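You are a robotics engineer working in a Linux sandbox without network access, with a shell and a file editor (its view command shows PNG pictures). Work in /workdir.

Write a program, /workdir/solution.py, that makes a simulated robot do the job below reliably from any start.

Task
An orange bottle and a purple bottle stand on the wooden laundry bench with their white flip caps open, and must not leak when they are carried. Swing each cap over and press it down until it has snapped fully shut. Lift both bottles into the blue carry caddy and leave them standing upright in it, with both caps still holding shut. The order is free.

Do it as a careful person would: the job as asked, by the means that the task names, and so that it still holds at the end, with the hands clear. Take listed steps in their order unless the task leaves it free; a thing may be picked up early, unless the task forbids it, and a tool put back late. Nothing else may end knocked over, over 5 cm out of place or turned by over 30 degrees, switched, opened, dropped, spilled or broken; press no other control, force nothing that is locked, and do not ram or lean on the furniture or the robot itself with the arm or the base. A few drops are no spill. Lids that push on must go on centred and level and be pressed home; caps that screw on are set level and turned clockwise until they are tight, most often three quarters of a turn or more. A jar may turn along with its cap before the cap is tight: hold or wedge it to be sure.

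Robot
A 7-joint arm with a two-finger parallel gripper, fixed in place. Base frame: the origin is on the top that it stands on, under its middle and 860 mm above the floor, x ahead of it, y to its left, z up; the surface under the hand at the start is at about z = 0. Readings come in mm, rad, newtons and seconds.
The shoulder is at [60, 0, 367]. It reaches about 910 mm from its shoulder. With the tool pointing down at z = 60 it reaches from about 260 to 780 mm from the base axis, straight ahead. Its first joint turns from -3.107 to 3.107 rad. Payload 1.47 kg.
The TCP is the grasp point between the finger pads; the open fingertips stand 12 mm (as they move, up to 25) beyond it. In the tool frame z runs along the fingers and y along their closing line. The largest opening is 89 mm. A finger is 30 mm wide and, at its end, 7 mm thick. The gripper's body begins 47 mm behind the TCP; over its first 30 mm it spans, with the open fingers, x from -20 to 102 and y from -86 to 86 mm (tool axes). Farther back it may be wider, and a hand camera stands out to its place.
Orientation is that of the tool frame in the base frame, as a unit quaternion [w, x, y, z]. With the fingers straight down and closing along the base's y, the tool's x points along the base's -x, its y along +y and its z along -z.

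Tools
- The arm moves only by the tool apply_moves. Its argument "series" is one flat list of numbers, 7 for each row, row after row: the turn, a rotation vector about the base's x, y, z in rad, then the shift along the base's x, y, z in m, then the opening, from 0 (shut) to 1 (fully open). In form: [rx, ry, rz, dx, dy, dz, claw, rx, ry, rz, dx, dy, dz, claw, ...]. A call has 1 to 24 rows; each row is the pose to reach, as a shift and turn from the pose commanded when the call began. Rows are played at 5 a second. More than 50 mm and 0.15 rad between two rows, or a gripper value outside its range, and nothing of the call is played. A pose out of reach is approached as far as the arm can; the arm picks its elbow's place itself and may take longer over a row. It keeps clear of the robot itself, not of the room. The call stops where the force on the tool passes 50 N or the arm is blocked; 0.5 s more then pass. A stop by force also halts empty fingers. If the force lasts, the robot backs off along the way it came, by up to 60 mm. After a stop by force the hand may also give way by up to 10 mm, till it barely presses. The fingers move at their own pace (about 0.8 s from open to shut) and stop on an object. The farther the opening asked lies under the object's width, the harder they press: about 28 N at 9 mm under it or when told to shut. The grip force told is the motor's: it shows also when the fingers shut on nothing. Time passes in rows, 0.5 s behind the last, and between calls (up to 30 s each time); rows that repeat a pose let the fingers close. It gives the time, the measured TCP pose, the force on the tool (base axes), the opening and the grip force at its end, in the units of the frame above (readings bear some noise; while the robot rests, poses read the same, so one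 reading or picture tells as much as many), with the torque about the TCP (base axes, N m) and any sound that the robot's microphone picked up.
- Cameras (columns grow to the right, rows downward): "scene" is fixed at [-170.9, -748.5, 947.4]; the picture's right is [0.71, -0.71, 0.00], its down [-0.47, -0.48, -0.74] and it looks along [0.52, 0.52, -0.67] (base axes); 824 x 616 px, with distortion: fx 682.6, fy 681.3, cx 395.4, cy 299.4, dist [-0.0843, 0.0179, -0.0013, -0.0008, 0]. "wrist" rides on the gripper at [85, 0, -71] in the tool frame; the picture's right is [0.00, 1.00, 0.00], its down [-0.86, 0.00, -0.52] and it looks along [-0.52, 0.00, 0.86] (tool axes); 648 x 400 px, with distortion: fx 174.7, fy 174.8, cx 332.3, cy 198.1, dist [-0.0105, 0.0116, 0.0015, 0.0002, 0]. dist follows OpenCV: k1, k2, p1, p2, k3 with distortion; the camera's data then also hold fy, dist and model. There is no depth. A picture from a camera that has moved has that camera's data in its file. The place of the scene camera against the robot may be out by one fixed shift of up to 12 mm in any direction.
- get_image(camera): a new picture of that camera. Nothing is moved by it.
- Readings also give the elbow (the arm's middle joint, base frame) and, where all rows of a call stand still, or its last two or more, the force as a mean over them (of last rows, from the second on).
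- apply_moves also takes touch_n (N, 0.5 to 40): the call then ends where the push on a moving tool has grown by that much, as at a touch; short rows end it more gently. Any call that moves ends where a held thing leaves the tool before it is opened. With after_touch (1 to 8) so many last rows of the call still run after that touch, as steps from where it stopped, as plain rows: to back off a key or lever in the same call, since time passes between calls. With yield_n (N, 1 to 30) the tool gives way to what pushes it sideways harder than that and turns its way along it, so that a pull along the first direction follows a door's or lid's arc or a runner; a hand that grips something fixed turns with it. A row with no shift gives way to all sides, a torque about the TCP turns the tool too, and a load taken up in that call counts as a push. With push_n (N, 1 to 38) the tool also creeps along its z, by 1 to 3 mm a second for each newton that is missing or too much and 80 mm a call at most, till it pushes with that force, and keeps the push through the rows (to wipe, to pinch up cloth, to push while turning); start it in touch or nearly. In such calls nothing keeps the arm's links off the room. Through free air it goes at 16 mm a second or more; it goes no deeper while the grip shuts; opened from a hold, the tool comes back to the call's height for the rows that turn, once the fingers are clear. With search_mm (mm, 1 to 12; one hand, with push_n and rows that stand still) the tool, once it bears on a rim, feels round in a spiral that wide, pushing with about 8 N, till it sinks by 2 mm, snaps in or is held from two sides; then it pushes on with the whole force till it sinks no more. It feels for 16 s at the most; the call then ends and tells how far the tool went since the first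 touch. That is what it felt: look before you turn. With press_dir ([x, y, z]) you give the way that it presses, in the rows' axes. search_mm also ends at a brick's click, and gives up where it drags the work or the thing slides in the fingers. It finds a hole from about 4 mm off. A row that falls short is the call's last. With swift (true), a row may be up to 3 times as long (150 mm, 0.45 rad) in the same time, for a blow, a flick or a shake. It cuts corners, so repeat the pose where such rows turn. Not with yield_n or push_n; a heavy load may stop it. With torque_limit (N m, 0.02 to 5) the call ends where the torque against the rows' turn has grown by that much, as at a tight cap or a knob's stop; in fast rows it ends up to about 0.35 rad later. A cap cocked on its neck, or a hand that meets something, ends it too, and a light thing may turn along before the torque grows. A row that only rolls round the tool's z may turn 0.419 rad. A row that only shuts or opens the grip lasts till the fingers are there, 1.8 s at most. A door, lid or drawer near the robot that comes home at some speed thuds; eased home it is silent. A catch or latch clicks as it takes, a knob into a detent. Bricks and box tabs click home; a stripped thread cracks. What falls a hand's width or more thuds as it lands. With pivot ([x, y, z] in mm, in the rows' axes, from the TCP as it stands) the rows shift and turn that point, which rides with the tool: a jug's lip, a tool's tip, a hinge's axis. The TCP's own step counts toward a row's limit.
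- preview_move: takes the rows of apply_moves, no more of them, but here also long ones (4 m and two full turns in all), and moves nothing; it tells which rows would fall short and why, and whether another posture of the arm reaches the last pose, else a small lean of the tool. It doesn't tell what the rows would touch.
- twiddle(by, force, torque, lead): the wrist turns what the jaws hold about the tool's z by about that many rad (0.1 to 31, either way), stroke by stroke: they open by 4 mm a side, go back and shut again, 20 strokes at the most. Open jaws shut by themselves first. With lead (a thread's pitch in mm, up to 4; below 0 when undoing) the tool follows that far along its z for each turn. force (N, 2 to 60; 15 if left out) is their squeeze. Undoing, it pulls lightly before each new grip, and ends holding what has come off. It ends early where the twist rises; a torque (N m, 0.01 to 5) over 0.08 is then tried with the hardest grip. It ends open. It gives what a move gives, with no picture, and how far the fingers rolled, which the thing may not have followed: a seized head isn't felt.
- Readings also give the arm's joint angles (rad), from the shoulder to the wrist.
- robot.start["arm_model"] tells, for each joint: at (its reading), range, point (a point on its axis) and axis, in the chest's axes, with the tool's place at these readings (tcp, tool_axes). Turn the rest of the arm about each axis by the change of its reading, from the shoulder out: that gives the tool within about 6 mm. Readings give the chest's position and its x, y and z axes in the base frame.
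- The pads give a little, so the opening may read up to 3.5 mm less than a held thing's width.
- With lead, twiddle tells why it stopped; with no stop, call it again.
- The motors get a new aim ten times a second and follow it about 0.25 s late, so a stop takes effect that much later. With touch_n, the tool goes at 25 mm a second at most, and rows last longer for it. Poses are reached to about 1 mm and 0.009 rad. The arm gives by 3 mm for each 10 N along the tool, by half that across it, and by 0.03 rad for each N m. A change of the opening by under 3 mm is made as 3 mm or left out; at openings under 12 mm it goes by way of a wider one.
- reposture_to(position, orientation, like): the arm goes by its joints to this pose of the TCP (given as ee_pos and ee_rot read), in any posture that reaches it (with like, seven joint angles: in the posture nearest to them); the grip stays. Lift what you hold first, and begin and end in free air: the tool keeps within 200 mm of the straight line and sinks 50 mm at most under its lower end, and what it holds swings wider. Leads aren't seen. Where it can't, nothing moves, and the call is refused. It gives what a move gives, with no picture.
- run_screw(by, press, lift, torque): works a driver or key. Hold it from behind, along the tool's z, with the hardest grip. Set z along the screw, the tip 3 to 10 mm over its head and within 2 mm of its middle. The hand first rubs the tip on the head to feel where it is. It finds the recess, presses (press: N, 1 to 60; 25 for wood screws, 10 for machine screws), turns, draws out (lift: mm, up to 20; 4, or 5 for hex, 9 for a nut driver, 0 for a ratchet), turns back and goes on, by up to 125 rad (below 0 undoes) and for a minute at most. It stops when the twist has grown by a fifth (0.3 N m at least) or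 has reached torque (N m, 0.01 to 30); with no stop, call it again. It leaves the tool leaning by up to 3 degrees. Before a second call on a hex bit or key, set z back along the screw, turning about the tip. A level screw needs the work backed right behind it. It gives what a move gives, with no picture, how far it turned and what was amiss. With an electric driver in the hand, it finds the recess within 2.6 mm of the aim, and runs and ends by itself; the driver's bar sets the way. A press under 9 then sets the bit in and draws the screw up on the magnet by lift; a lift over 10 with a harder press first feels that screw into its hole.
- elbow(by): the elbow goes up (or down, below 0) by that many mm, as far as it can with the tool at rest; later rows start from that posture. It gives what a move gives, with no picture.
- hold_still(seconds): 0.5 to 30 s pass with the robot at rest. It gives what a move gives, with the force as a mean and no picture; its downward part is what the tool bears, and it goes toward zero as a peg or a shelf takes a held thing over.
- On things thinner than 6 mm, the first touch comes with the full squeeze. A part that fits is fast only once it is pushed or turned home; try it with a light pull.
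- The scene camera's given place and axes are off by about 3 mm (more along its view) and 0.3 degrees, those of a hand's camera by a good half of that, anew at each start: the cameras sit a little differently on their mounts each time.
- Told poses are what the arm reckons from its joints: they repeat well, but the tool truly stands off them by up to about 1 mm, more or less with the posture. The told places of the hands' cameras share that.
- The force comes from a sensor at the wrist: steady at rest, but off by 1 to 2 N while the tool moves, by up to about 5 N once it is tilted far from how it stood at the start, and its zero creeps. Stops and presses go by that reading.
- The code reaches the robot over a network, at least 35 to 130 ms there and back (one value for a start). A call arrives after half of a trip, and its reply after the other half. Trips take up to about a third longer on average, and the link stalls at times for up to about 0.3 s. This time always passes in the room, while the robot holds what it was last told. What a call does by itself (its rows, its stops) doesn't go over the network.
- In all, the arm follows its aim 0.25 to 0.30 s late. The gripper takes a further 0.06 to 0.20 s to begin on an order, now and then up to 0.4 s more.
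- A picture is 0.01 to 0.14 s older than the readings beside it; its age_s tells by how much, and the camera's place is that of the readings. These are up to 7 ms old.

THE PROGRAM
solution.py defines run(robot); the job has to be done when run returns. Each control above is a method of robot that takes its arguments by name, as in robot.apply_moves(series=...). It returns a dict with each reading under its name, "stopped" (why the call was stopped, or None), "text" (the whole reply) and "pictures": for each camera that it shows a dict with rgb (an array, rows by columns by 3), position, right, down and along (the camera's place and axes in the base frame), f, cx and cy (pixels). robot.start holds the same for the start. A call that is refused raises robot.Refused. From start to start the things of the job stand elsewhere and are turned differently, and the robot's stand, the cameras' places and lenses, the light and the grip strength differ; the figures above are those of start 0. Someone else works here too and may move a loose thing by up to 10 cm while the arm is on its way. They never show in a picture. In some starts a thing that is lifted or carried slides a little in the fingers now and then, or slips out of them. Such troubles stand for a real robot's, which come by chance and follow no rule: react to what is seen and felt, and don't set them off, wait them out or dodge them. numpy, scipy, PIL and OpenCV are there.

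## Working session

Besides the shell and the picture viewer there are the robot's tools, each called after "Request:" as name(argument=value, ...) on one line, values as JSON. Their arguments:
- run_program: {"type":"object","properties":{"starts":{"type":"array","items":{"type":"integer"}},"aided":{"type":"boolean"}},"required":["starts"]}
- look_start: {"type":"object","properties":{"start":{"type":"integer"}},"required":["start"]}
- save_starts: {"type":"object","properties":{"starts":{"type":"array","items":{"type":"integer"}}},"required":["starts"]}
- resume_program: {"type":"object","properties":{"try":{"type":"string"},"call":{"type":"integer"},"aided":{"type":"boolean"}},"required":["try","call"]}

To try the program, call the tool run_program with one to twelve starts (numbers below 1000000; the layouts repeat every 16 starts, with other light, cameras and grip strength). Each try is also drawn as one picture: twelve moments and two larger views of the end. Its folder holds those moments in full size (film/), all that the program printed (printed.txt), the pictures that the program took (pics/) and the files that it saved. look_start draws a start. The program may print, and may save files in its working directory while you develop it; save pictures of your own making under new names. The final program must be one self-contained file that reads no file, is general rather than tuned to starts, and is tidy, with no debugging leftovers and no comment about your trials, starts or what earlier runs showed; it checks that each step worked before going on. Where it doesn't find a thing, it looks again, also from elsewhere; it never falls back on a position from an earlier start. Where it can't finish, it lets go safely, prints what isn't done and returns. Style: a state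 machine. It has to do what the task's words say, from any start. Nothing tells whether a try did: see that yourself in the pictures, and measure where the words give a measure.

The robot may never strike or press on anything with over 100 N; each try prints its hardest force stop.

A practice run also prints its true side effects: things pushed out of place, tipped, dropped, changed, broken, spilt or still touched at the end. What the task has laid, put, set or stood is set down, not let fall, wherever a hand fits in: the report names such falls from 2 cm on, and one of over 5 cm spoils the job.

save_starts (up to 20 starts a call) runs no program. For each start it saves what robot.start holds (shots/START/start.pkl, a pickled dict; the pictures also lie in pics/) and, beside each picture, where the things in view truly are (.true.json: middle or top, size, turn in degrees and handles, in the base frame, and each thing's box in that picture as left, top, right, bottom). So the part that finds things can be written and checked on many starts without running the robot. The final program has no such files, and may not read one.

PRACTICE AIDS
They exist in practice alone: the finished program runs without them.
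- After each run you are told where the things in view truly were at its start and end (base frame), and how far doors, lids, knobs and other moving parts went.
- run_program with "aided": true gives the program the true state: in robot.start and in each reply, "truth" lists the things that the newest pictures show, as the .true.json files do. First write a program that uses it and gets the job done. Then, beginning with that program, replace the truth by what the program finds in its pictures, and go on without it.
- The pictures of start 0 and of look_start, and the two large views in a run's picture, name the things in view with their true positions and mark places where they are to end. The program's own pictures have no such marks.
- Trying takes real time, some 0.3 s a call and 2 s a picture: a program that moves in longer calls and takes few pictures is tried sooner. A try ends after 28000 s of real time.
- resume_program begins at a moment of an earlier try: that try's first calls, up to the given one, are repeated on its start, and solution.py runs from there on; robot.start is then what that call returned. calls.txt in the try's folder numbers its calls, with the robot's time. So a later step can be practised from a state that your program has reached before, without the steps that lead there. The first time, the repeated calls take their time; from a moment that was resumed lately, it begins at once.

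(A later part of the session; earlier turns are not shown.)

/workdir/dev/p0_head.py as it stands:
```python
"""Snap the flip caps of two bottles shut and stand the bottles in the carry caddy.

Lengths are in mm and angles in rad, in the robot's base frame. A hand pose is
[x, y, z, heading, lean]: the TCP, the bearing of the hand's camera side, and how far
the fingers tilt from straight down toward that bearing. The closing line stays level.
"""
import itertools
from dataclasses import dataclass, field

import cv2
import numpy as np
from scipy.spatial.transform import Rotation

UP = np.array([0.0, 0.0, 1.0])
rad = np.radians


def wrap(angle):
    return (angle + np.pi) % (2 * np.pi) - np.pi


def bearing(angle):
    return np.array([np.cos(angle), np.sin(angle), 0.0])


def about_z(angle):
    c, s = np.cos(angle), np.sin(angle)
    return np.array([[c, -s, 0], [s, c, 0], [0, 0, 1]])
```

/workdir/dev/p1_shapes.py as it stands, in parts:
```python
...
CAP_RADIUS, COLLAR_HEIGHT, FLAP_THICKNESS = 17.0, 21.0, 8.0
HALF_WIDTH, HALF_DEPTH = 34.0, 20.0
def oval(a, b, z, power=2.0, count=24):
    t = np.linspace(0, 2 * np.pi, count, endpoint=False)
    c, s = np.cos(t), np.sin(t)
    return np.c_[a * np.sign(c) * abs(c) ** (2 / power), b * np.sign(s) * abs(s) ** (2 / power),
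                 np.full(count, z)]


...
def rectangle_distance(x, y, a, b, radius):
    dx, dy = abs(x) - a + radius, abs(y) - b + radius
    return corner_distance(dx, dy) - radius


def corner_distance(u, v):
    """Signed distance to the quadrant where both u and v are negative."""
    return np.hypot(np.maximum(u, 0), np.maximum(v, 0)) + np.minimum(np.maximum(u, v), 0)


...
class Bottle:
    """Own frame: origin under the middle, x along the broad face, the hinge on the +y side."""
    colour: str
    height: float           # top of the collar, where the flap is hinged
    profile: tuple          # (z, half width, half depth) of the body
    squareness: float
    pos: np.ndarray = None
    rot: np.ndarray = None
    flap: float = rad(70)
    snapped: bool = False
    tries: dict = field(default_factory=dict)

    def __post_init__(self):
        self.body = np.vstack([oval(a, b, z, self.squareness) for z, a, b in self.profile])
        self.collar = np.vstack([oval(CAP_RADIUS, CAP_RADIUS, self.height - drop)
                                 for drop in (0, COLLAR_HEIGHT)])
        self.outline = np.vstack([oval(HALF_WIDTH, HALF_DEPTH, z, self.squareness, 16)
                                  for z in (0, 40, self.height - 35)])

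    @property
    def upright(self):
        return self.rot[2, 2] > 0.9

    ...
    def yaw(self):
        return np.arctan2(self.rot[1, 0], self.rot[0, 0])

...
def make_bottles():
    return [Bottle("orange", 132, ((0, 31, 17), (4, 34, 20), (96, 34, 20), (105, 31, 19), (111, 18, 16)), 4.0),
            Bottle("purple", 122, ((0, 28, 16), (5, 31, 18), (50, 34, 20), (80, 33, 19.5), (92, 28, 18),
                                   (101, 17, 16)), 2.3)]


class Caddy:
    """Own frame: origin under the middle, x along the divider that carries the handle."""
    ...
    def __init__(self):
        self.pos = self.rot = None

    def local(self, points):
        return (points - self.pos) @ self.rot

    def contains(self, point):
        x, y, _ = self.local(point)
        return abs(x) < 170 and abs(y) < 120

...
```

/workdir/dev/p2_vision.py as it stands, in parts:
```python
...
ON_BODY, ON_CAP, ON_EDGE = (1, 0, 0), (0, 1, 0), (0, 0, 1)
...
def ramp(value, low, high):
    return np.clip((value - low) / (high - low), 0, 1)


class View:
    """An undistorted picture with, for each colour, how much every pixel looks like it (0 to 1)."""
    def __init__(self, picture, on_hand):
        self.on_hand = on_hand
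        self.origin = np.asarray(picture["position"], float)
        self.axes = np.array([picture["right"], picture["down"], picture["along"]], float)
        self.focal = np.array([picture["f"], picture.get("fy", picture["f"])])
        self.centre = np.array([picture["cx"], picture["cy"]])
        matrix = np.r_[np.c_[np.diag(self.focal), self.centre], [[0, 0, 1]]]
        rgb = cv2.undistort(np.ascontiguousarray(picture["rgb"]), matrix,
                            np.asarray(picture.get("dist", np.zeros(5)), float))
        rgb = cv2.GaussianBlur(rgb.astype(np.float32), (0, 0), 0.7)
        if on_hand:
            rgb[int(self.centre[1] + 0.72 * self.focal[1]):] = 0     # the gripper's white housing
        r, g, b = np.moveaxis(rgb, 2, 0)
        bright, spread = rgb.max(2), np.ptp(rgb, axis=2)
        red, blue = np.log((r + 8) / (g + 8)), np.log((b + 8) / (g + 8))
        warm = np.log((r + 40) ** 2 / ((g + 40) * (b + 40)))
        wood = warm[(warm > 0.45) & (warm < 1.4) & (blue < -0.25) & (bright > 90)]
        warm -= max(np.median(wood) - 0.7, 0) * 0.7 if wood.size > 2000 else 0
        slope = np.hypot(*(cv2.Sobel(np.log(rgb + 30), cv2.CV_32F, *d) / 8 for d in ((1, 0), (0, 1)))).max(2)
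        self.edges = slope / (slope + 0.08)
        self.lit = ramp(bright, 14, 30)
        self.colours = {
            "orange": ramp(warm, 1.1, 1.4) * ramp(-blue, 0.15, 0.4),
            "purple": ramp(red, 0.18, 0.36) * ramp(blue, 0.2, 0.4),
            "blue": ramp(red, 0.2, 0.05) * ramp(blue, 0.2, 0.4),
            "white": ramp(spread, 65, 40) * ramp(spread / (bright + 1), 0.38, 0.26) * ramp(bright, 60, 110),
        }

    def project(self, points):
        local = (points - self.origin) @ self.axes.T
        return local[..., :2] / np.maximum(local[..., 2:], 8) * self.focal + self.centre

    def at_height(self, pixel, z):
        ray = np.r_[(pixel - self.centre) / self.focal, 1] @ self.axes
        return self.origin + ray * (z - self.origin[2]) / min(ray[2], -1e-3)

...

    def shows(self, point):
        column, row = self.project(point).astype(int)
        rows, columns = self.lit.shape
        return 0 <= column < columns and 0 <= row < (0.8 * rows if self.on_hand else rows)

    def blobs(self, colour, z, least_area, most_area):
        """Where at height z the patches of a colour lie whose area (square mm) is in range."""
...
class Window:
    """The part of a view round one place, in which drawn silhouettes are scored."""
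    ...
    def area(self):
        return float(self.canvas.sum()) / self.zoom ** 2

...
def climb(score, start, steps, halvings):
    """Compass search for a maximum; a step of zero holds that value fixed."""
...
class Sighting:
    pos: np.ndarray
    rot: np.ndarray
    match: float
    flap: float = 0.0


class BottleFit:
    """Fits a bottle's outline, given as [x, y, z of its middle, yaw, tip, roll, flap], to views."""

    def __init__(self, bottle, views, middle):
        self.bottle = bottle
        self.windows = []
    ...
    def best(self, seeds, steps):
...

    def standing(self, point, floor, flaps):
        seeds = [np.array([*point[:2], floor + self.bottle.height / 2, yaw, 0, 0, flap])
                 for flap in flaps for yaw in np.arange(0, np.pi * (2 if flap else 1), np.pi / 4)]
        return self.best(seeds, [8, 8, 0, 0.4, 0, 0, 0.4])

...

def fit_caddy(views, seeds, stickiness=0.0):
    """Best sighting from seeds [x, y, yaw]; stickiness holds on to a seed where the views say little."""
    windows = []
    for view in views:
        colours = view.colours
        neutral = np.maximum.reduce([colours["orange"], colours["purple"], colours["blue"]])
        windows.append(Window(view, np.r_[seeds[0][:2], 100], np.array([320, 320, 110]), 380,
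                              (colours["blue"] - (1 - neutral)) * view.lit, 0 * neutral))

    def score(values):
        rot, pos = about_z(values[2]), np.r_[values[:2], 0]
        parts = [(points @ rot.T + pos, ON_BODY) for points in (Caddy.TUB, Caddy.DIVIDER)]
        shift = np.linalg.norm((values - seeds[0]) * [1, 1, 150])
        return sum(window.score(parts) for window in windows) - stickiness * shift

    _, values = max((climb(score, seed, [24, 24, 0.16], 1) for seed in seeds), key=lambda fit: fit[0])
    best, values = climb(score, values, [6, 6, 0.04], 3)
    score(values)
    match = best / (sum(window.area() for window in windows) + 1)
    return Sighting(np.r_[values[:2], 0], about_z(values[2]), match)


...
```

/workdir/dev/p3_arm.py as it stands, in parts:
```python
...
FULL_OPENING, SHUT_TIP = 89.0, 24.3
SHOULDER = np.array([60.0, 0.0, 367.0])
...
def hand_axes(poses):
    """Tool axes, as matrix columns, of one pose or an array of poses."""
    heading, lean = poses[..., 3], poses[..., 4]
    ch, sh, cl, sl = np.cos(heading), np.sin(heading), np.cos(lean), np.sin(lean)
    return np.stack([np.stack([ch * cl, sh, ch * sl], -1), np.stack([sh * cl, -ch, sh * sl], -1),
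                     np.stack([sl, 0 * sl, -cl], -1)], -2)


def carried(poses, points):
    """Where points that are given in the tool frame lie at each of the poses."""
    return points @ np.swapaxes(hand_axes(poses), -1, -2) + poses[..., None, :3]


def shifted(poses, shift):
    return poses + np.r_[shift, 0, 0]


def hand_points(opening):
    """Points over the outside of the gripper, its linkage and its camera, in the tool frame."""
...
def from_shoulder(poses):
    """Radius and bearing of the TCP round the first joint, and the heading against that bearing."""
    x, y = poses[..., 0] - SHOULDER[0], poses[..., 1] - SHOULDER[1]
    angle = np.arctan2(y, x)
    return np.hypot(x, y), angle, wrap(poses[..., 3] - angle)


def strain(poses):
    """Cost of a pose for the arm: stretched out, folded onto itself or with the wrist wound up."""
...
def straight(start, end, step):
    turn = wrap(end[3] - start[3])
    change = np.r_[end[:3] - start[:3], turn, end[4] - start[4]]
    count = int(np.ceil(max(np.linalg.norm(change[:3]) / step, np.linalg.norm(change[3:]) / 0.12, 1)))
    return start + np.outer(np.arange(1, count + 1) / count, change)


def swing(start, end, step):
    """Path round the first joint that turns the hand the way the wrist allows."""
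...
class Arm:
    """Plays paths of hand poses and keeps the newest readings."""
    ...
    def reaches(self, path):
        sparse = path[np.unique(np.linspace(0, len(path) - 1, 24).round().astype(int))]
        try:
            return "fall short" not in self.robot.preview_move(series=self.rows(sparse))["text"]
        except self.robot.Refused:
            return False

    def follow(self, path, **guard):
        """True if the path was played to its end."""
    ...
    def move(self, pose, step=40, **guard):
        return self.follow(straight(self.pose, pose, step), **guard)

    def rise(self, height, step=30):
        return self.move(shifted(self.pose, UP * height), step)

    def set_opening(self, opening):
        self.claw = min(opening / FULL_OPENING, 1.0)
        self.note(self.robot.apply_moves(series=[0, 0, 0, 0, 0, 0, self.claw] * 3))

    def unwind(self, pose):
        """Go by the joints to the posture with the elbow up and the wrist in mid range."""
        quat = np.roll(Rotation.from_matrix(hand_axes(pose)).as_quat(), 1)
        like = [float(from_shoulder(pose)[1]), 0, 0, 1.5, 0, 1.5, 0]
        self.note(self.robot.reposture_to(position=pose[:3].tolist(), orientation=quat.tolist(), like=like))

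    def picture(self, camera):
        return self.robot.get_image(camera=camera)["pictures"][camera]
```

View /tmp/w.png

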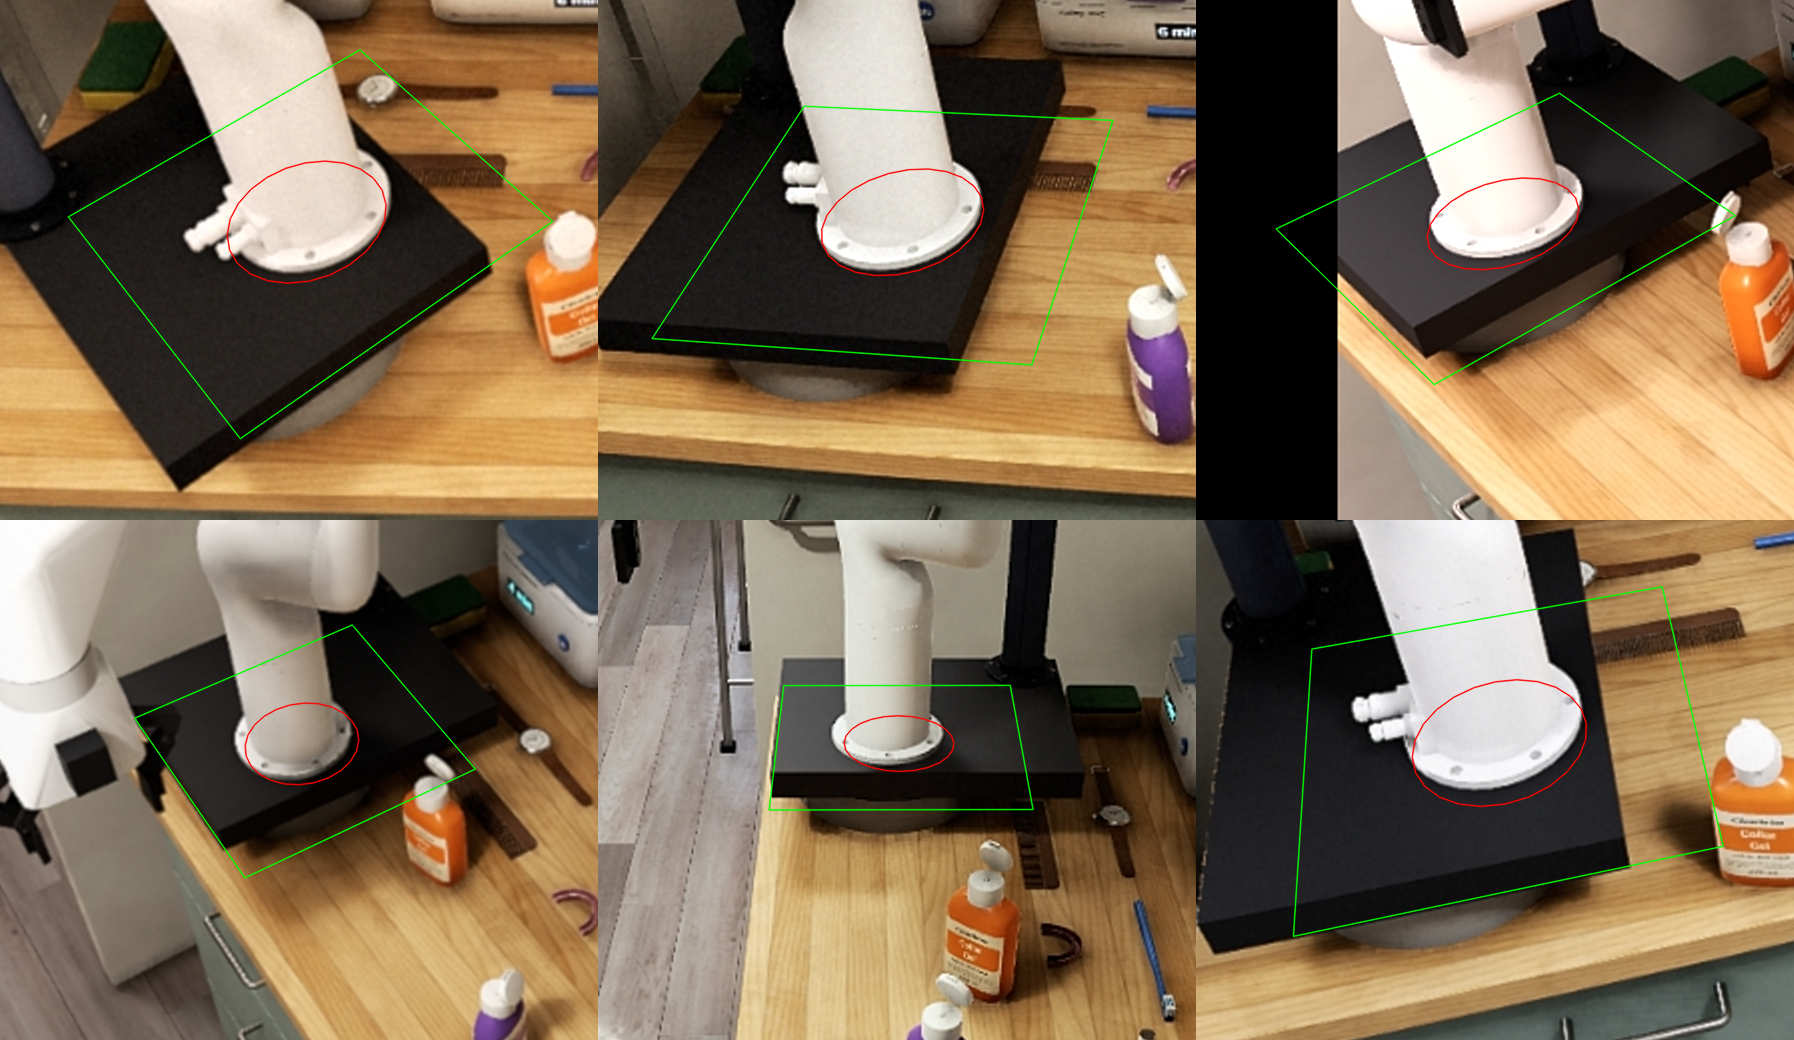

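```bash
cd /workdir/dev; mkdir -p old; cp p?_*.py old/
python - <<'E'
import re
def sub(fn,a,b):
    s=open(fn).read();assert s.count(a)==1,(fn,a,s.count(a));open(fn,'w').write(s.replace(a,b))
sub('p0_head.py','import itertools\nfrom dataclasses import dataclass, field\n','import itertools\nfrom collections import Counter\nfrom dataclasses import dataclass, field\nfrom enum import Enum, auto\n')
sub('p1_shapes.py','''    snapped: bool = False
    tries: dict = field(default_factory=dict)
''','''    snapped: bool = False
    views: list = field(default_factory=list)       # close views since anything was last handled
    false_leads: list = field(default_factory=list)
    tries: Counter = field(default_factory=Counter)
    given_up: bool = False
''')
s=open('p1_shapes.py').read().rstrip('\n')+'''


class Stand:
    """The robot's own mounting plate and column."""

    @staticmethod
    def distance(points):
        x, y, z = np.moveaxis(points, -1, 0)
        plate = corner_distance(rectangle_distance(x, y - 33, 138, 172, 2), z - 100)
        return np.minimum(plate, np.hypot(x - 60, y) - 65)


'''
open('p1_shapes.py','w').write(s)
sub('p1_shapes.py','''        self.pos = self.rot = None
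''','''        self.pos = self.rot = None
        self.measured = False

    @property
    def place(self):
        return np.r_[self.pos[:2], yaw_of(self.rot)]
''')
sub('p1_shapes.py','return np.arctan2(self.rot[1, 0], self.rot[0, 0])','return yaw_of(self.rot)')
sub('p0_head.py','''def about_z(angle):''','''def yaw_of(rot):
    return np.arctan2(rot[1, 0], rot[0, 0])


def about_z(angle):''')
# vision
sub('p2_vision.py','''            "white": ramp(spread''','''            "wood": ramp(warm, 1.4, 1.1) * ramp(-blue, 0.1, 0.22) * ramp(red, 0.03, 0.1) * ramp(bright, 55, 85),
            "white": ramp(spread''')
sub('p2_vision.py','''    def shows(self, point):
        column, row = self.project(point).astype(int)
        rows, columns = self.lit.shape
        return 0 <= column < columns and 0 <= row < (0.8 * rows if self.on_hand else rows)
''','''    def bare(self, points):
        """How surely the bench shows through each point, so that nothing can be there."""
        last = np.array(self.lit.shape[::-1]) - 1
        pixels = self.project(points)
        columns, rows = np.moveaxis(np.clip(pixels, 0, last).astype(int), -1, 0)
        return self.colours["wood"][rows, columns] * ((pixels >= 0) & (pixels <= last)).all(-1)
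''')
s=open('p2_vision.py').read()
i=s.index('    def standing(self');j=s.index('def fit_caddy')
s=s[:i]+'''    def standing(self, point, floor):
        free = not self.bottle.snapped
        seeds = [np.array([*point[:2], floor + self.bottle.height / 2, yaw, 0, 0, flap])
                 for flap in ((0, rad(70)) if free else (0,)) for yaw in np.arange(8) * np.pi / 4]
        return self.best(seeds, [8, 8, 0, 0.4, 0, 0, 0.4 * free])

    def fallen(self, point):
        seeds = [np.array([*point[:2], z, yaw, np.pi / 2, roll, 0])
                 for roll, z in ((np.pi / 2, HALF_DEPTH), (0, HALF_WIDTH)) for yaw in np.arange(12) * np.pi / 6]
        return self.best(seeds, [12, 12, 0, 0.3, 0, 0, 0])

    def as_known(self):
        """The best fit close to where the bottle is thought to be."""
        bottle = self.bottle
        if bottle.upright:
            seed = np.array([*bottle.middle, bottle.yaw, 0, 0, bottle.flap])
            return self.best([seed], [6, 6, 0, 0.3, 0, 0, 0.2 * (not bottle.snapped)])
        depth = len(self.windows) - 1
        seed = np.array([*bottle.middle, *Rotation.from_matrix(bottle.rot).as_euler("ZYZ"), 0])
        return self.best([seed], [8, 8, 6 * depth, 0.2, 0.15 * depth, 0, 0])

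    def flap_stands_open(self):
        """Whether a raised flap, hinged on either side, explains the views clearly better than a shut one."""
        def score(turn, flap):
            return self.score(np.array([*self.bottle.middle, self.bottle.yaw + turn, 0, 0, flap]))

        shut = score(0, 0)
        return max(score(turn, rad(flap)) for turn in (0, np.pi) for flap in (40, 70, 100)) > 1.05 * shut


'''+s[j:]
i=s.index('def fit_caddy')
s=s[:i]+'''def fit_caddy(view, seeds):
    """The best sighting of the caddy that is reached from seeds [x, y, yaw]."""
    colours = view.colours
    in_front = np.maximum(colours["orange"], colours["purple"])
    if not view.on_hand:
        in_front = np.maximum(in_front, colours["white"])       # the arm
    evidence = (colours["blue"] - 1 + np.maximum(colours["blue"], in_front)) * view.lit
    window = Window(view, np.r_[seeds[0][:2], 100], np.array([320, 320, 110]), 380, evidence, 0 * evidence)

    def score(values):
        rot, pos = about_z(values[2]), np.r_[values[:2], 0]
        return window.score([(points @ rot.T + pos, ON_BODY) for points in (Caddy.TUB, Caddy.DIVIDER)])

    _, values = max((climb(score, seed, [24, 24, 0.16], 1) for seed in seeds), key=lambda fit: fit[0])
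    _, values = climb(score, values, [6, 6, 0.04], 3)
    return Sighting(np.r_[values[:2], 0], about_z(values[2]), score(values) / (window.area() + 1))


def find_caddy(views):
    sightings = [fit_caddy(view, [np.r_[point[:2], yaw] for yaw in np.arange(4) * np.pi / 4])
                 for view in views for point in view.blobs("blue", 90, 30000, 250000)]
    return max((seen for seen in sightings if seen.match > 0.45), key=lambda seen: seen.match, default=None)


def find_bottle(bottle, view, caddy):
    """All the ways in which the view may show the bottle, standing or fallen, the likeliest first."""
    sightings = []
    for point in view.blobs(bottle.colour, 65, 350, 16000):
        fit = BottleFit(bottle, [view], point)
        sightings.append(fit.standing(point, Caddy.FLOOR * caddy.contains(point)))
        sightings.append(fit.fallen(view.at_height(view.project(point), HALF_DEPTH)))
    return sorted(sightings, key=lambda seen: -seen.match)


'''
s=s.replace('''    flap: float = 0.0


class BottleFit''','''    flap: float = 0.0

    def offset(self, thing, points):
        """The farthest that these points of a known thing's own frame have moved."""
        return np.linalg.norm(points @ (self.rot - thing.rot).T + self.pos - thing.pos, axis=-1).max()


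class BottleFit''')
open('p2_vision.py','w').write(s)
E
cat > p4_plan.py <<'E'
# ---------------------------------------------------------------- planning

GRIP_BELOW_HINGE = 24.0
APPROACH_OPENING, RELEASE_OPENING = 72.0, 52.0
CARRY_HEIGHT, TRAVEL_HEIGHT = Caddy.RIM + 35, Caddy.HANDLE + 15
LEANS = rad([0, 10, 20, 30, 40, -10, -20])


def clearance(poses, points, obstacles):
    """Least distance, for each pose, between tool-frame points and the obstacles."""
    placed = carried(poses, points).astype(np.float32)
    return np.min([thing.distance(placed).min(-1) for thing in obstacles], axis=0)


def tightness(gap, wanted=16.0, least=2.0):
    return np.where(gap > least, (np.maximum(wanted - gap, 0) / 5) ** 2, np.inf)


def clutter(poses, points, views):
    """Cost of the low points that no view shows to be over bare bench."""
    placed = carried(poses, points)
    doubt = 1 - np.max([view.bare(placed) for view in views], axis=0)
    return 20 * (doubt * ramp(placed[..., 2], 140, 20)).mean(-1)


def ranked(poses, cost):
    order = np.argsort(cost)
    order = order[np.isfinite(cost[order])]
    return poses[order], cost[order]


def varied(poses, count=16):
    """The first poses of a ranking that differ clearly from all that were taken before them."""
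    taken = []
    while len(poses) and len(taken) < count:
        taken.append(poses[0])
        change = np.c_[poses[:, :3] - poses[0, :3], 80 * wrap(poses[:, 3:] - poses[0, 3:])]
        poses = poses[np.linalg.norm(change, axis=1) > 12 + 3 * len(taken)]
    return np.array(taken).reshape(-1, 5)


def held_points(points, bottle, pose):
    """Points of a bottle's own frame in the tool frame of a hand that grips it at this pose."""
    return (points @ bottle.rot.T + bottle.pos - pose[:3]) @ hand_axes(pose)


def lookouts(direction):
    """Poses high over the bench from which the hand camera sees all of the work area in turn."""
    return np.array([[*(SHOULDER + bearing(direction + rad(turn)) * radius)[:2], 340, direction + rad(turn), rad(lean)]
                     for radius, turn, lean in ((380, 0, 0), (450, 20, 30), (450, -20, 30), (600, -12, 40),
                                                (600, 12, 40), (250, 0, 15))])


def caddy_viewing_poses(caddy):
    heading = from_shoulder(np.r_[caddy.pos, 0, 0])[1]
    poses = np.array([[*(caddy.pos - bearing(heading) * back)[:2], 320, heading, lean]
                      for back in (100, 160, 220, 280) for lean in rad([20, 30, 40])])
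    back = np.linalg.norm(poses[:, :2] - caddy.pos[:2], axis=1)
    return ranked(poses, strain(poses) + back / 60 + abs(poses[:, 4] - rad(30)))[0]


def viewing_poses(target, obstacles):
    """Poses from which the hand camera has a clear view down on a point from close by."""
    poses = []
    for turn, lean, height in itertools.product(rad(np.arange(-120, 121, 30)), rad([0, 20, 35]), (240, 280)):
        heading = from_shoulder(np.r_[target, 0, 0])[1] + turn
        poses.append([*(target - bearing(heading) * 110 * np.tan(lean))[:2], height, heading, lean])
    poses = np.array(poses)
    sight = np.linspace(target, carried(poses, HAND_CAMERA)[:, 0], 30)[3:]
    hidden = np.min([thing.distance(sight).min(0) for thing in obstacles], axis=0)
    cost = strain(poses) + tightness(clearance(poses, hand_points(FULL_OPENING), obstacles), 35, 12)
    cost += 3 * ramp(hidden, 25, 0) + poses[:, 4] + poses[:, 2] / 100 + abs(from_shoulder(poses)[2]) / 4
    return varied(ranked(poses, cost)[0])


def sweep_path(bottle, heading, lean):
    """The shut fingertips come down behind the flap and fold it over, ending just above the cap."""
    behind = min(-48.0, 38 * np.cos(bottle.flap) - 50)
    low = 27 * np.sin(max(bottle.flap, np.pi / 2))
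    stations = [(behind, 65), (behind, low), (-16, 27), (-6, 25), (1, 19), (5, 14)]
    if bottle.flap < rad(25):
        stations = [(0, 65), (0, 30), (0, 22), (0, 14)]
    tips = bottle.pos + np.array([UP * (bottle.height + above) - bottle.rot[:, 1] * ahead for ahead, above in stations])
    lowest_edge = hand_axes(np.r_[0, 0, 0, heading, lean]) @ [-15.0 * (lean > 0), 0, SHUT_TIP]
    return np.c_[tips - lowest_edge, np.tile([heading, lean], (len(tips), 1))]


def sweep_paths(bottle, obstacles):
    paths = np.array([sweep_path(bottle, bottle.yaw + turn, lean)
                      for turn in rad(np.arange(0, 360, 15)) for lean in rad([0, 15, 30])])
    gap = clearance(paths, hand_points(0), obstacles).min(1)
    askew = abs(np.sin(paths[:, 0, 3] - bottle.yaw))
    return ranked(paths, strain(paths).max(1) + tightness(gap, 25) + 4 * paths[:, 0, 4] + askew)[0][:24]


def placements(bottle, grip, caddy, obstacles):
    """Poses that stand a bottle, gripped like this, on the caddy's floor, and their costs, best first."""
    height = Caddy.FLOOR + grip[2] - bottle.pos[2]
    spots = np.array([[x, y * side, height] for x in np.arange(-120, 121, 12)
                      for y in (50, 57, 64, 71) for side in (-1, 1)]) @ caddy.rot.T + caddy.pos
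    headings = yaw_of(caddy.rot) + rad(np.arange(0, 360, 15))
    poses = np.array([[*spot, heading, grip[4]] for spot in spots for heading in headings])
    cost = np.maximum(strain(poses), strain(shifted(poses, UP * CARRY_HEIGHT)))
    for points in (held_points(bottle.outline, bottle, grip), hand_points(RELEASE_OPENING)):
        poses, cost = ranked(poses, cost)
        cost = cost + tightness(clearance(poses, points, obstacles))
    return ranked(poses, cost + from_shoulder(poses)[0] / 150)


def grasp(bottle, heading, lean):
    """The grip across a standing bottle's flat faces that is nearest to this heading."""
    heading += wrap(2 * (bottle.yaw - heading)) / 2
    return np.r_[bottle.pos + UP * (bottle.height - GRIP_BELOW_HINGE), heading, lean]


def grasps(bottle, caddy, obstacles):
    """Grips that also suit setting the bottle down in the caddy, best first."""
    poses = np.array([[grasp(bottle, bottle.yaw + half, lean) for half in (0, np.pi)] for lean in LEANS])
    cost = np.maximum(strain(poses), strain(shifted(poses, UP * CARRY_HEIGHT))) + 2 * abs(poses[..., 4])
    cost += tightness(clearance(poses, hand_points(APPROACH_OPENING), obstacles))
    for row in np.flatnonzero(np.isfinite(cost).any(1)):
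        cost[row] += placements(bottle, poses[row, 0], caddy, obstacles)[1].min(initial=np.inf)
    return ranked(poses.reshape(-1, 5), cost.ravel())[0]


def fallen_grasp(bottle, lean):
    """A grip across a fallen bottle's shoulders, with the hand tilted toward its cap."""
    axis = bottle.rot[:, 2]
    point = bottle.pos + axis * (bottle.height - 46)
    return np.r_[point[:2], max(point[2], 26), np.arctan2(axis[1], axis[0]) + np.pi * (lean > 0), lean]


def standing_spots(bottle, grip, direction, obstacles, views):
    """Poses that stand a fallen bottle, gripped like this, on bare bench, and their costs, best first."""
    lean = grip[4] - np.sign(grip[4]) * np.arccos(bottle.rot[2, 2])
    spots = np.array([[radius, aside, (grip[:3] - bottle.pos) @ bottle.rot[:, 2]] for radius in range(250, 620, 40)
                      for aside in (-80, -40, 0, 40, 80)]) @ about_z(direction).T + SHOULDER * [1, 1, 0]
    poses = np.array([[*spot, direction + turn, lean] for spot in spots for turn in rad(np.arange(0, 360, 20))])
    poses, cost = ranked(poses, np.maximum(strain(poses), strain(shifted(poses, UP * 120))))
    surround = held_points(np.vstack([oval(r, r, 0) for r in (15, 30, 50)]), bottle, grip)
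    cost += tightness(clearance(poses, held_points(bottle.outline, bottle, grip), obstacles), 70, 30)
    cost += tightness(clearance(poses, hand_points(FULL_OPENING), obstacles), 30, 10)
    cost += clutter(poses, surround, views) + 4 * clutter(poses, hand_points(FULL_OPENING), views)
    return ranked(poses, cost + np.linalg.norm(poses[:, :2] - grip[:2], axis=1) / 300)


def fallen_grasps(bottle, direction, obstacles, views):
    poses = np.array([fallen_grasp(bottle, lean) for lean in rad([-38, -28, -18, 18, 28, 38])])
    cost = np.maximum(strain(poses), strain(shifted(poses, UP * 120)))
    cost += tightness(clearance(poses, hand_points(FULL_OPENING), obstacles))
    cost += 2 * clutter(poses, hand_points(FULL_OPENING), views) - 3 * abs(poses[:, 4])
    cost += [standing_spots(bottle, pose, direction, obstacles, views)[1].min(initial=np.inf) for pose in poses]
    return ranked(poses, cost)[0]


def route(start, end, points, obstacles, least_height, step):
    """Three legs, up, across and down: the lowest such path that keeps the points clear."""
    for lift in range(0, 200, 15):
        ends = np.array([start, end])
        ends[:, 2] += np.maximum(least_height + lift - carried(ends, points)[..., 2].min(1), 0)
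        across = swing(ends[0], ends[1], step)
        if clearance(across, points, obstacles).min() > 18:
            break
    return straight(start, ends[0], step), across, straight(ends[1], end, 10)


E
sed -i 's/^SHOULDER = np.array.*/&\nHAND_CAMERA = np.array([[85.0, 0.0, -71.0]])/' p3_arm.py
cat > p5_job.py <<'E'
# ---------------------------------------------------------------- the job

class State(Enum):
    START = auto()
    CHOOSE = auto()
    FIND_CADDY = auto()
    MEASURE_CADDY = auto()
    SEARCH = auto()
    INSPECT = auto()
    FOLD_CAP = auto()
    PRESS_CAP = auto()
    STAND_UP = auto()
    GRIP = auto()
    CARRY = auto()
    PUT_BACK = auto()
    FINISH = auto()
    DONE = auto()


MOST_TRIES = {State.SEARCH: 8, State.INSPECT: 30, State.FOLD_CAP: 8, State.STAND_UP: 5, State.GRIP: 8}
PRESS_FORCES = (22, 32, 40)
GOOD_MATCH = 0.3
SQUEEZE, MOST_SLIDE = 16.0, 62.0


class Job:
    """Each state does one step and names the next; every step is followed by a fresh look."""

    def __init__(self, robot):
        self.robot = robot
        self.arm = Arm(robot)
        self.caddy = Caddy()
        self.bottles = make_bottles()
        self.bottle = None          # the one that is being worked on
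        self.direction = None       # bearing of the work area from the shoulder
        self.grip_pose = None       # where the bottle in the hand was taken
        self.caddy_tries = 0

    def run(self):
        state = State.START
        while state is not State.DONE:
            try:
                state = getattr(self, state.name.lower())()
            except self.robot.Refused:
                state = self.after_refusal(state)

    def after_refusal(self, state):
        self.forget_views()
        if state is State.FINISH:
            return State.DONE
        if self.grip_pose is not None:
            return State.FINISH if state is State.PUT_BACK else State.PUT_BACK
        return State.CHOOSE

    # ---- what is known

    def obstacles(self):
        things = [self.caddy, *self.bottles]
        return [Stand, *(thing for thing in things if thing.pos is not None and thing is not self.bottle)]

    def lacks(self, bottle):
        """What is still to be done about a bottle."""
        if bottle.pos is None:
            return ["was not found"]
        wrong = (("is not known to have its cap snapped shut", not bottle.snapped),
                 ("is not upright", not bottle.upright),
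                 ("is not in the caddy", not self.caddy.contains(bottle.middle)))
        return [text for text, applies in wrong if applies]

    def in_work_area(self, point):
        along, aside, _ = (point - SHOULDER) @ about_z(self.direction)
        return -100 < along < 1100 and abs(aside) < 360

    def forget_views(self):
        for bottle in self.bottles:
            bottle.views = []

    def move_caddy(self, seen):
        for bottle in self.bottles:
            if self.caddy.pos is not None and bottle.pos is not None and self.caddy.contains(bottle.middle):
                turn = about_z(wrap(2 * (yaw_of(seen.rot) - yaw_of(self.caddy.rot))) / 2)
                bottle.pos, bottle.rot = seen.pos + turn @ (bottle.pos - self.caddy.pos), turn @ bottle.rot
        self.caddy.pos, self.caddy.rot = seen.pos, seen.rot

    # ---- looking and moving

    def look(self, camera="wrist"):
        return View(self.arm.picture(camera), camera == "wrist")

    def look_round(self):
        """Views from where the hand is, then from one lookout after the other."""
        yield self.look("scene")
        yield self.look()
        for pose in lookouts(self.direction):
            if self.travel(pose[None]) is not None:
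                yield self.look()
                yield self.look("scene")

    def still_there(self, bottle):
        """Take one more look; if it agrees with the last, refine the bottle's place from both."""
        view = self.look()
        seen = BottleFit(bottle, [view], bottle.middle).as_known()
        if seen.match < GOOD_MATCH - 0.1 or seen.offset(bottle, bottle.outline) > 16:
            bottle.views = []
            return False
        bottle.views = [bottle.views[0], view]
        seen = BottleFit(bottle, bottle.views, bottle.middle).as_known()
        bottle.pos, bottle.rot, bottle.flap = seen.pos, seen.rot, seen.flap
        return True

    def reachable(self, poses, onward, points, height, step):
        """The index of the first pose that the arm can go to and on from, and the route there."""
        obstacles = self.obstacles()
        if self.grip_pose is None and self.bottle and self.bottle.pos is not None:
            obstacles.append(self.bottle)
        for index, (pose, more) in enumerate(zip(poses, onward)):
            legs = route(self.arm.pose, pose, points, obstacles, height, step)
            if self.arm.reaches(np.vstack([*legs, more])):
                return index, legs
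        return None, None

    def travel(self, poses, onward=None, opening=FULL_OPENING):
        """Take the empty hand to the first pose in reach; gives its index, or None."""
        index, legs = self.reachable(poses, poses if onward is None else onward, hand_points(FULL_OPENING),
                                     TRAVEL_HEIGHT, 45)
        if index is None:
            return None
        self.arm.claw = opening / FULL_OPENING
        if self.arm.follow(np.vstack(legs[:2])) and (len(legs[2]) < 2 or self.arm.follow(legs[2], touch_n=6)):
            return index
        self.arm.rise(60)
        self.caddy.measured = False
        self.forget_views()
        return None

    def take(self, pose, width):
        """Go on to a grip and close on a bottle of this width; back off if it is not felt there."""
        hover = self.arm.pose
        self.forget_views()
        self.arm.move(pose, 10, touch_n=5)
        if np.linalg.norm(self.arm.pos - pose[:3]) < 12:
            claw = self.arm.claw
            self.arm.set_opening(width - SQUEEZE)
            if abs(self.arm.opening - width) < 7:
                self.grip_pose = self.arm.pose
                return True
            self.arm.set_opening(claw * FULL_OPENING)
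        self.arm.move(hover, 20)
        return False

    def holding(self):
        return self.arm.opening > self.arm.claw * FULL_OPENING + 4

    def set_down(self, pose):
        """Lower the bottle, which may have slid in the fingers, till it is felt to stand."""
        if self.arm.pos[2] > pose[2] + MOST_SLIDE + 5:
            self.arm.move(shifted(pose, UP * MOST_SLIDE), 25)
        if not self.holding():
            return False
        touched = not self.arm.move(shifted(pose, -12 * UP), 8, touch_n=4)
        return touched and self.holding() and self.arm.pos[2] < pose[2] + MOST_SLIDE

    def let_go(self, opening):
        """Open, and draw the fingers back along their length."""
        self.grip_pose = None
        self.arm.set_opening(opening)
        lean = self.arm.pose[4]
        back = -self.arm.rot[:, 2] * 75 if abs(lean) > rad(45) else UP * 75
        self.arm.move(shifted(self.arm.pose, back), 20)

    def lost_it(self):
        """The bottle left the fingers: its place and its cap are in doubt."""
        self.grip_pose = None
        self.bottle.pos, self.bottle.snapped, self.bottle.false_leads = None, False, []
        self.caddy.measured = False
        self.arm.rise(max(260 - self.arm.pos[2], 10))
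        self.arm.set_opening(FULL_OPENING)
        return State.CHOOSE

    # ---- the states

    def start(self):
        seen = find_caddy([View(self.robot.start["pictures"]["scene"], False)])
        if seen:
            self.move_caddy(seen)
        self.direction = from_shoulder(np.r_[seen.pos if seen else self.arm.pos, 0, 0])[1]
        home = lookouts(self.direction)[0]
        self.arm.move(np.r_[home[:3], self.arm.pose[3:]])
        self.arm.unwind(home)
        return State.CHOOSE

    def choose(self):
        if not self.caddy.measured:
            self.caddy_tries += 1
            if self.caddy_tries > 15:
                return State.FINISH
            return State.FIND_CADDY if self.caddy.pos is None else State.MEASURE_CADDY
        waiting = [bottle for bottle in self.bottles
                   if not bottle.given_up and (self.lacks(bottle) or not bottle.views)]
        if not waiting:
            return State.FINISH
        bottle = self.bottle = min(waiting, key=self.urgency)
        if bottle.pos is None:
            state = State.SEARCH
        elif not bottle.views:
            state = State.INSPECT
        elif not bottle.upright:
            state = State.STAND_UP
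        else:
            state = State.GRIP if bottle.snapped else State.FOLD_CAP
        bottle.tries[state] += 1
        bottle.given_up = bottle.tries[state] > MOST_TRIES[state]
        return State.CHOOSE if bottle.given_up else state

    def urgency(self, bottle):
        """First know where both are and check the last step; then the caps; then the carrying."""
        unchecked = bottle is self.bottle and not bottle.views
        return (bottle.pos is not None, not unchecked, not self.lacks(bottle), bottle.snapped,
                bottle.tries[State.GRIP] // 2, bottle is not self.bottle)

    def find_caddy(self):
        for view in self.look_round():
            seen = find_caddy([view])
            if seen:
                self.move_caddy(seen)
                self.direction = from_shoulder(np.r_[seen.pos, 0, 0])[1]
                break
        return State.CHOOSE

    def measure_caddy(self):
        if self.travel(caddy_viewing_poses(self.caddy)) is not None:
            seen = find_caddy([self.look()])
            if seen is None:
                self.caddy.pos = None
            else:
                self.caddy.measured = np.linalg.norm(seen.pos - self.caddy.pos) < 45
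                self.move_caddy(seen)
        return State.CHOOSE

    def search(self):
        bottle = self.bottle
        least = 0.2 if bottle.tries[State.SEARCH] < 3 else -0.3
        for view in self.look_round():
            for seen in find_bottle(bottle, view, self.caddy):
                new = all(np.linalg.norm(seen.pos - lead) > 40 for lead in bottle.false_leads)
                if seen.match > least and new and self.in_work_area(seen.pos):
                    bottle.pos, bottle.rot, bottle.flap = seen.pos, seen.rot, seen.flap
                    return State.CHOOSE
        bottle.false_leads = []
        return State.CHOOSE

    def inspect(self):
        bottle = self.bottle
        poses = viewing_poses(bottle.middle, self.obstacles())
        for _ in range(3):
            index = self.travel(poses)
            if index is None:
                return State.CHOOSE
            view = self.look()
            for seen in find_bottle(bottle, view, self.caddy):
                if seen.match > GOOD_MATCH and self.in_work_area(seen.pos):
                    expected = bottle.middle
                    bottle.pos, bottle.rot, bottle.flap = seen.pos, seen.rot, seen.flap
                    bottle.views = [view] if np.linalg.norm(bottle.middle - expected) < 45 else []
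                    bottle.snapped &= bottle.upright and not (
                        self.caddy.contains(bottle.middle)
                        and BottleFit(bottle, [view], bottle.middle).flap_stands_open())
                    return State.CHOOSE
            poses = poses[abs(wrap(poses[:, 3] - poses[index, 3])) > rad(45)]
        bottle.false_leads.append(bottle.pos)
        bottle.pos = None
        return State.CHOOSE

    def fold_cap(self):
        bottle, arm = self.bottle, self.arm
        paths = sweep_paths(bottle, self.obstacles())[2 * (bottle.tries[State.FOLD_CAP] // 3):]
        hovers = paths[:, 0].copy()
        hovers[:, :3] = bottle.pos + UP * (bottle.height + 80)
        index = self.travel(hovers, paths)
        if index is None or not self.still_there(bottle):
            return State.CHOOSE
        path = sweep_path(bottle, *paths[index, 0, 3:])
        self.forget_views()
        arm.claw, arm.heard = 0.0, ""
        if arm.move(path[0], 12) and arm.move(path[1], 10, touch_n=6):
            arm.follow(np.vstack([straight(*ends, 5) for ends in zip(path[1:], path[2:])]), touch_n=6)
            if np.linalg.norm(arm.pos - path[-1, :3]) < 12:
                return State.PRESS_CAP
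        arm.rise(50, 12)
        return State.CHOOSE

    def press_cap(self):
        bottle, arm = self.bottle, self.arm
        above = sweep_path(bottle, *arm.pose[3:])[-1]
        for force in PRESS_FORCES:
            arm.move(shifted(above, -20 * UP), 2.5, touch_n=force)
            flap_top = arm.pos[2] - above[2] + 14
            arm.rise(8, 4)
            if "click" in arm.heard and flap_top < FLAP_THICKNESS + 3 or flap_top < 0:
                break
        bottle.snapped = 0 < flap_top < FLAP_THICKNESS + 3
        bottle.flap = 0.0 if bottle.snapped else bottle.flap
        arm.rise(45, 15)
        return State.CHOOSE

    def stand_up(self):
        bottle, arm = self.bottle, self.arm
        if self.caddy.contains(bottle.middle):
            bottle.given_up = True          # the hand does not fit down to the caddy's floor
            return State.CHOOSE
        views = [*bottle.views, self.look("scene")]
        grips = np.roll(fallen_grasps(bottle, self.direction, self.obstacles(), views),
                        1 - bottle.tries[State.STAND_UP], axis=0)
        hovers = grips - np.c_[hand_axes(grips)[..., 2] * 90, np.zeros((len(grips), 2))]
        index = self.travel(hovers, grips)
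        if index is None or not self.still_there(bottle):
            return State.CHOOSE
        grip = fallen_grasp(bottle, grips[index, 4])
        spots = varied(standing_spots(bottle, grip, self.direction, self.obstacles(), views)[0])
        on_edge = abs(bottle.rot[2, 0]) > 0.7
        if not self.take(grip, 2 * (HALF_DEPTH if on_edge else HALF_WIDTH)):
            return State.CHOOSE
        points = np.vstack([hand_points(arm.opening), held_points(bottle.outline, bottle, arm.pose)])
        index, legs = self.reachable(spots, spots, points, 90, 30)
        if index is None:
            return State.PUT_BACK
        if not (arm.follow(np.vstack(legs[:2])) and self.set_down(spots[index])):
            return State.PUT_BACK
        bottle.pos = spots[index, :3] * [1, 1, 0]
        bottle.rot = about_z(spots[index, 3] + (0 if on_edge else np.pi / 2))
        self.let_go(FULL_OPENING)
        return State.CHOOSE

    def grip(self):
        bottle = self.bottle
        grips = grasps(bottle, self.caddy, self.obstacles())[bottle.tries[State.PUT_BACK]:]
        index = self.travel(shifted(grips, UP * 75), grips, APPROACH_OPENING)
        if index is None:
            return State.CHOOSE
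        seen = fit_caddy(self.look("scene"), [self.caddy.place])
        if seen.match > GOOD_MATCH and seen.offset(self.caddy, Caddy.TUB) > 45 and self.caddy_tries < 4:
            self.caddy.measured = False
            return State.CHOOSE
        if self.still_there(bottle) and self.take(grasp(bottle, *grips[index, 3:]), 2 * HALF_DEPTH):
            return State.CARRY
        return State.CHOOSE

    def carry(self):
        bottle, arm, grip = self.bottle, self.arm, self.grip_pose
        points = np.vstack([hand_points(arm.opening), held_points(bottle.outline, bottle, grip)])
        for _ in range(3):
            spots = varied(placements(bottle, grip, self.caddy, self.obstacles())[0])
            index, legs = self.reachable(shifted(spots, UP * (CARRY_HEIGHT - Caddy.FLOOR)), spots, points,
                                         CARRY_HEIGHT, 30)
            if index is None or not arm.follow(legs[0]) or arm.opening < 2 * HALF_DEPTH - 4:
                break
            if not arm.follow(np.vstack(legs[1:])):
                break
            spot = spots[index]
            seen = fit_caddy(self.look(), [self.caddy.place])
            if seen.match < GOOD_MATCH - 0.1:
                break
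            if seen.offset(self.caddy, self.caddy.local(spot[None, :3])) > 12:
                self.move_caddy(seen)
            elif self.set_down(spot):
                turn = about_z(spot[3] - grip[3])
                bottle.pos, bottle.rot = spot[:3] + turn @ (bottle.pos - grip[:3]), turn @ bottle.rot
                self.let_go(RELEASE_OPENING)
                return State.CHOOSE
            elif not self.holding():
                break
        return State.PUT_BACK

    def put_back(self):
        """Return a bottle that cannot be carried on to where it was taken from."""
        bottle, arm, grip = self.bottle, self.arm, self.grip_pose
        if not self.holding():
            return self.lost_it()
        bottle.tries[State.PUT_BACK] += 1
        if np.linalg.norm(arm.pos[:2] - grip[:2]) > 10:
            points = np.vstack([hand_points(arm.opening), held_points(bottle.outline, bottle, grip)])
            arm.follow(np.vstack(route(arm.pose, grip, points, self.obstacles(), CARRY_HEIGHT + 30, 30)[:2]))
        self.set_down(grip)
        if not self.holding():
            return self.lost_it()
        self.let_go(APPROACH_OPENING if bottle.upright else FULL_OPENING)
        self.caddy.measured = False
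        return State.CHOOSE

    def finish(self):
        if self.caddy.pos is None:
            print("Not done: the caddy was not found.")
        for bottle in self.bottles if self.caddy.pos is not None else ():
            if self.lacks(bottle):
                print(f"Not done: the {bottle.colour} bottle {' and '.join(self.lacks(bottle))}.")
        if self.grip_pose is not None:
            self.arm.move(shifted(self.arm.pose, UP * (20 - self.arm.pos[2])), 8, touch_n=4)
            self.let_go(FULL_OPENING)
        self.arm.rise(max(300 - self.arm.pos[2], 1))
        return State.DONE


def run(robot):
    Job(robot).run()
E
cat > devlog.py <<'E'


# ======== development logging
import pickle as _pk, json as _js, time as _tm, traceback as _tb
_LOG=[];_TRUTH={};_CUR={'state':'','job':None}
_NAMES={'orange':'collar gel','purple':'brush rinse'}
def _say(*a):
    j=_CUR['job'];print('%.1f'%j.arm.readings['t'],*a,file=open('log.txt','a'))
def _upd(o):
    for t in o.get('truth') or []: _TRUTH[t['name']]=t
def _picture(self,camera):
    o=self.robot.get_image(camera=camera);_upd(o);pic=o['pictures'][camera];j=_CUR['job']
    _LOG.append(dict(tag=_CUR['state'],who=j.bottle and j.bottle.colour,cam=camera,pic=pic,p=self.pos,R=self.rot,opening=self.opening,truth=_js.loads(_js.dumps(_TRUTH)),
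        est={b.colour:(b.pos,b.rot,b.flap,b.snapped) for b in j.bottles},caddy=(j.caddy.pos,j.caddy.rot)))
    return pic
Arm.picture=_picture
_note=Arm.note
def _note2(self,r):
    _note(self,r);h=[l for l in r['text'].splitlines() if l.startswith('heard')]
    if r['stopped'] or h: _say('    ',(r['stopped'] or '').splitlines()[-1][:70] if r['stopped'] else '',h,'z %.1f'%self.pos[2],'F',r['contact_force'],'open',r['opening'])
    return r
Arm.note=_note2
_reach=Job.reachable
def _reach2(self,*a):
    r=_reach(self,*a)
    if r[0]!=0: _say('     reach index',r[0],'of',len(a[0]))
    return r
Job.reachable=_reach2
_bestfit=BottleFit.best
def _wrapstate(name):
    f=getattr(Job,name)
    def g(self):
        _CUR['state']=name;n=len(_LOG);t=_tm.process_time()
        try: r=f(self)
        except self.robot.Refused as e: _say(name,'REFUSED',e);raise
        b=self.bottle;o=''
        if name in('measure_caddy','find_caddy','carry') and self.caddy.pos is not None:
            o+=' caddy %s %.1f'%(self.caddy.pos[:2],np.degrees(yaw_of(self.caddy.rot)))
            if 'carry caddy' in _TRUTH: T=_TRUTH['carry caddy'];o+=' err %s %.1f'%(self.caddy.pos[:2]-T['centre'][:2],np.degrees(wrap(2*(yaw_of(self.caddy.rot)-rad(T['yaw'])))/2))
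        if b and b.pos is not None:
            o+=' %s %s yaw %.0f flap %.0f %s%s'%(b.colour,b.middle,np.degrees(b.yaw),np.degrees(b.flap),'up' if b.upright else 'LYING',' snapped'*bool(b.snapped))
            T=_TRUTH.get(_NAMES[b.colour]+' bottle')
            if T and name!='carry': o+=' err %s %.0f'%((b.middle-T['centre'])[:2],np.degrees(wrap(2*(b.yaw-rad(T['yaw'])))/2))
        _say(name.upper(),'pics',list(range(n,len(_LOG))),'lean %.0f'%np.degrees(self.arm.pose[4]),o,'->',r.name,'cpu %.1f'%(_tm.process_time()-t))
        return r
    setattr(Job,name,g)
for _s in State:
    if _s.name not in('DONE','CHOOSE'): _wrapstate(_s.name.lower())
def run(robot):
    np.set_printoptions(precision=1,suppress=True,linewidth=200)
    j=_CUR['job']=Job(robot);_upd(robot.start)
    try: j.run()
    except Exception: _say(_tb.format_exc());raise
    finally: _pk.dump(_LOG,open('log.pkl','wb'))
E
cat > mk.sh <<'E'
cd /workdir/dev; cat p0_head.py p1_shapes.py p2_vision.py p3_arm.py p4_plan.py p5_job.py $1 > ../solution.py; python -m py_compile ../solution.py && wc -l ../solution.py
E
sh mk.sh devlog.py; python -m pyflakes ../solution.py 2>&1 | head
```

```text
1181 ../solution.py
python3.13: No module named pyflakes
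```

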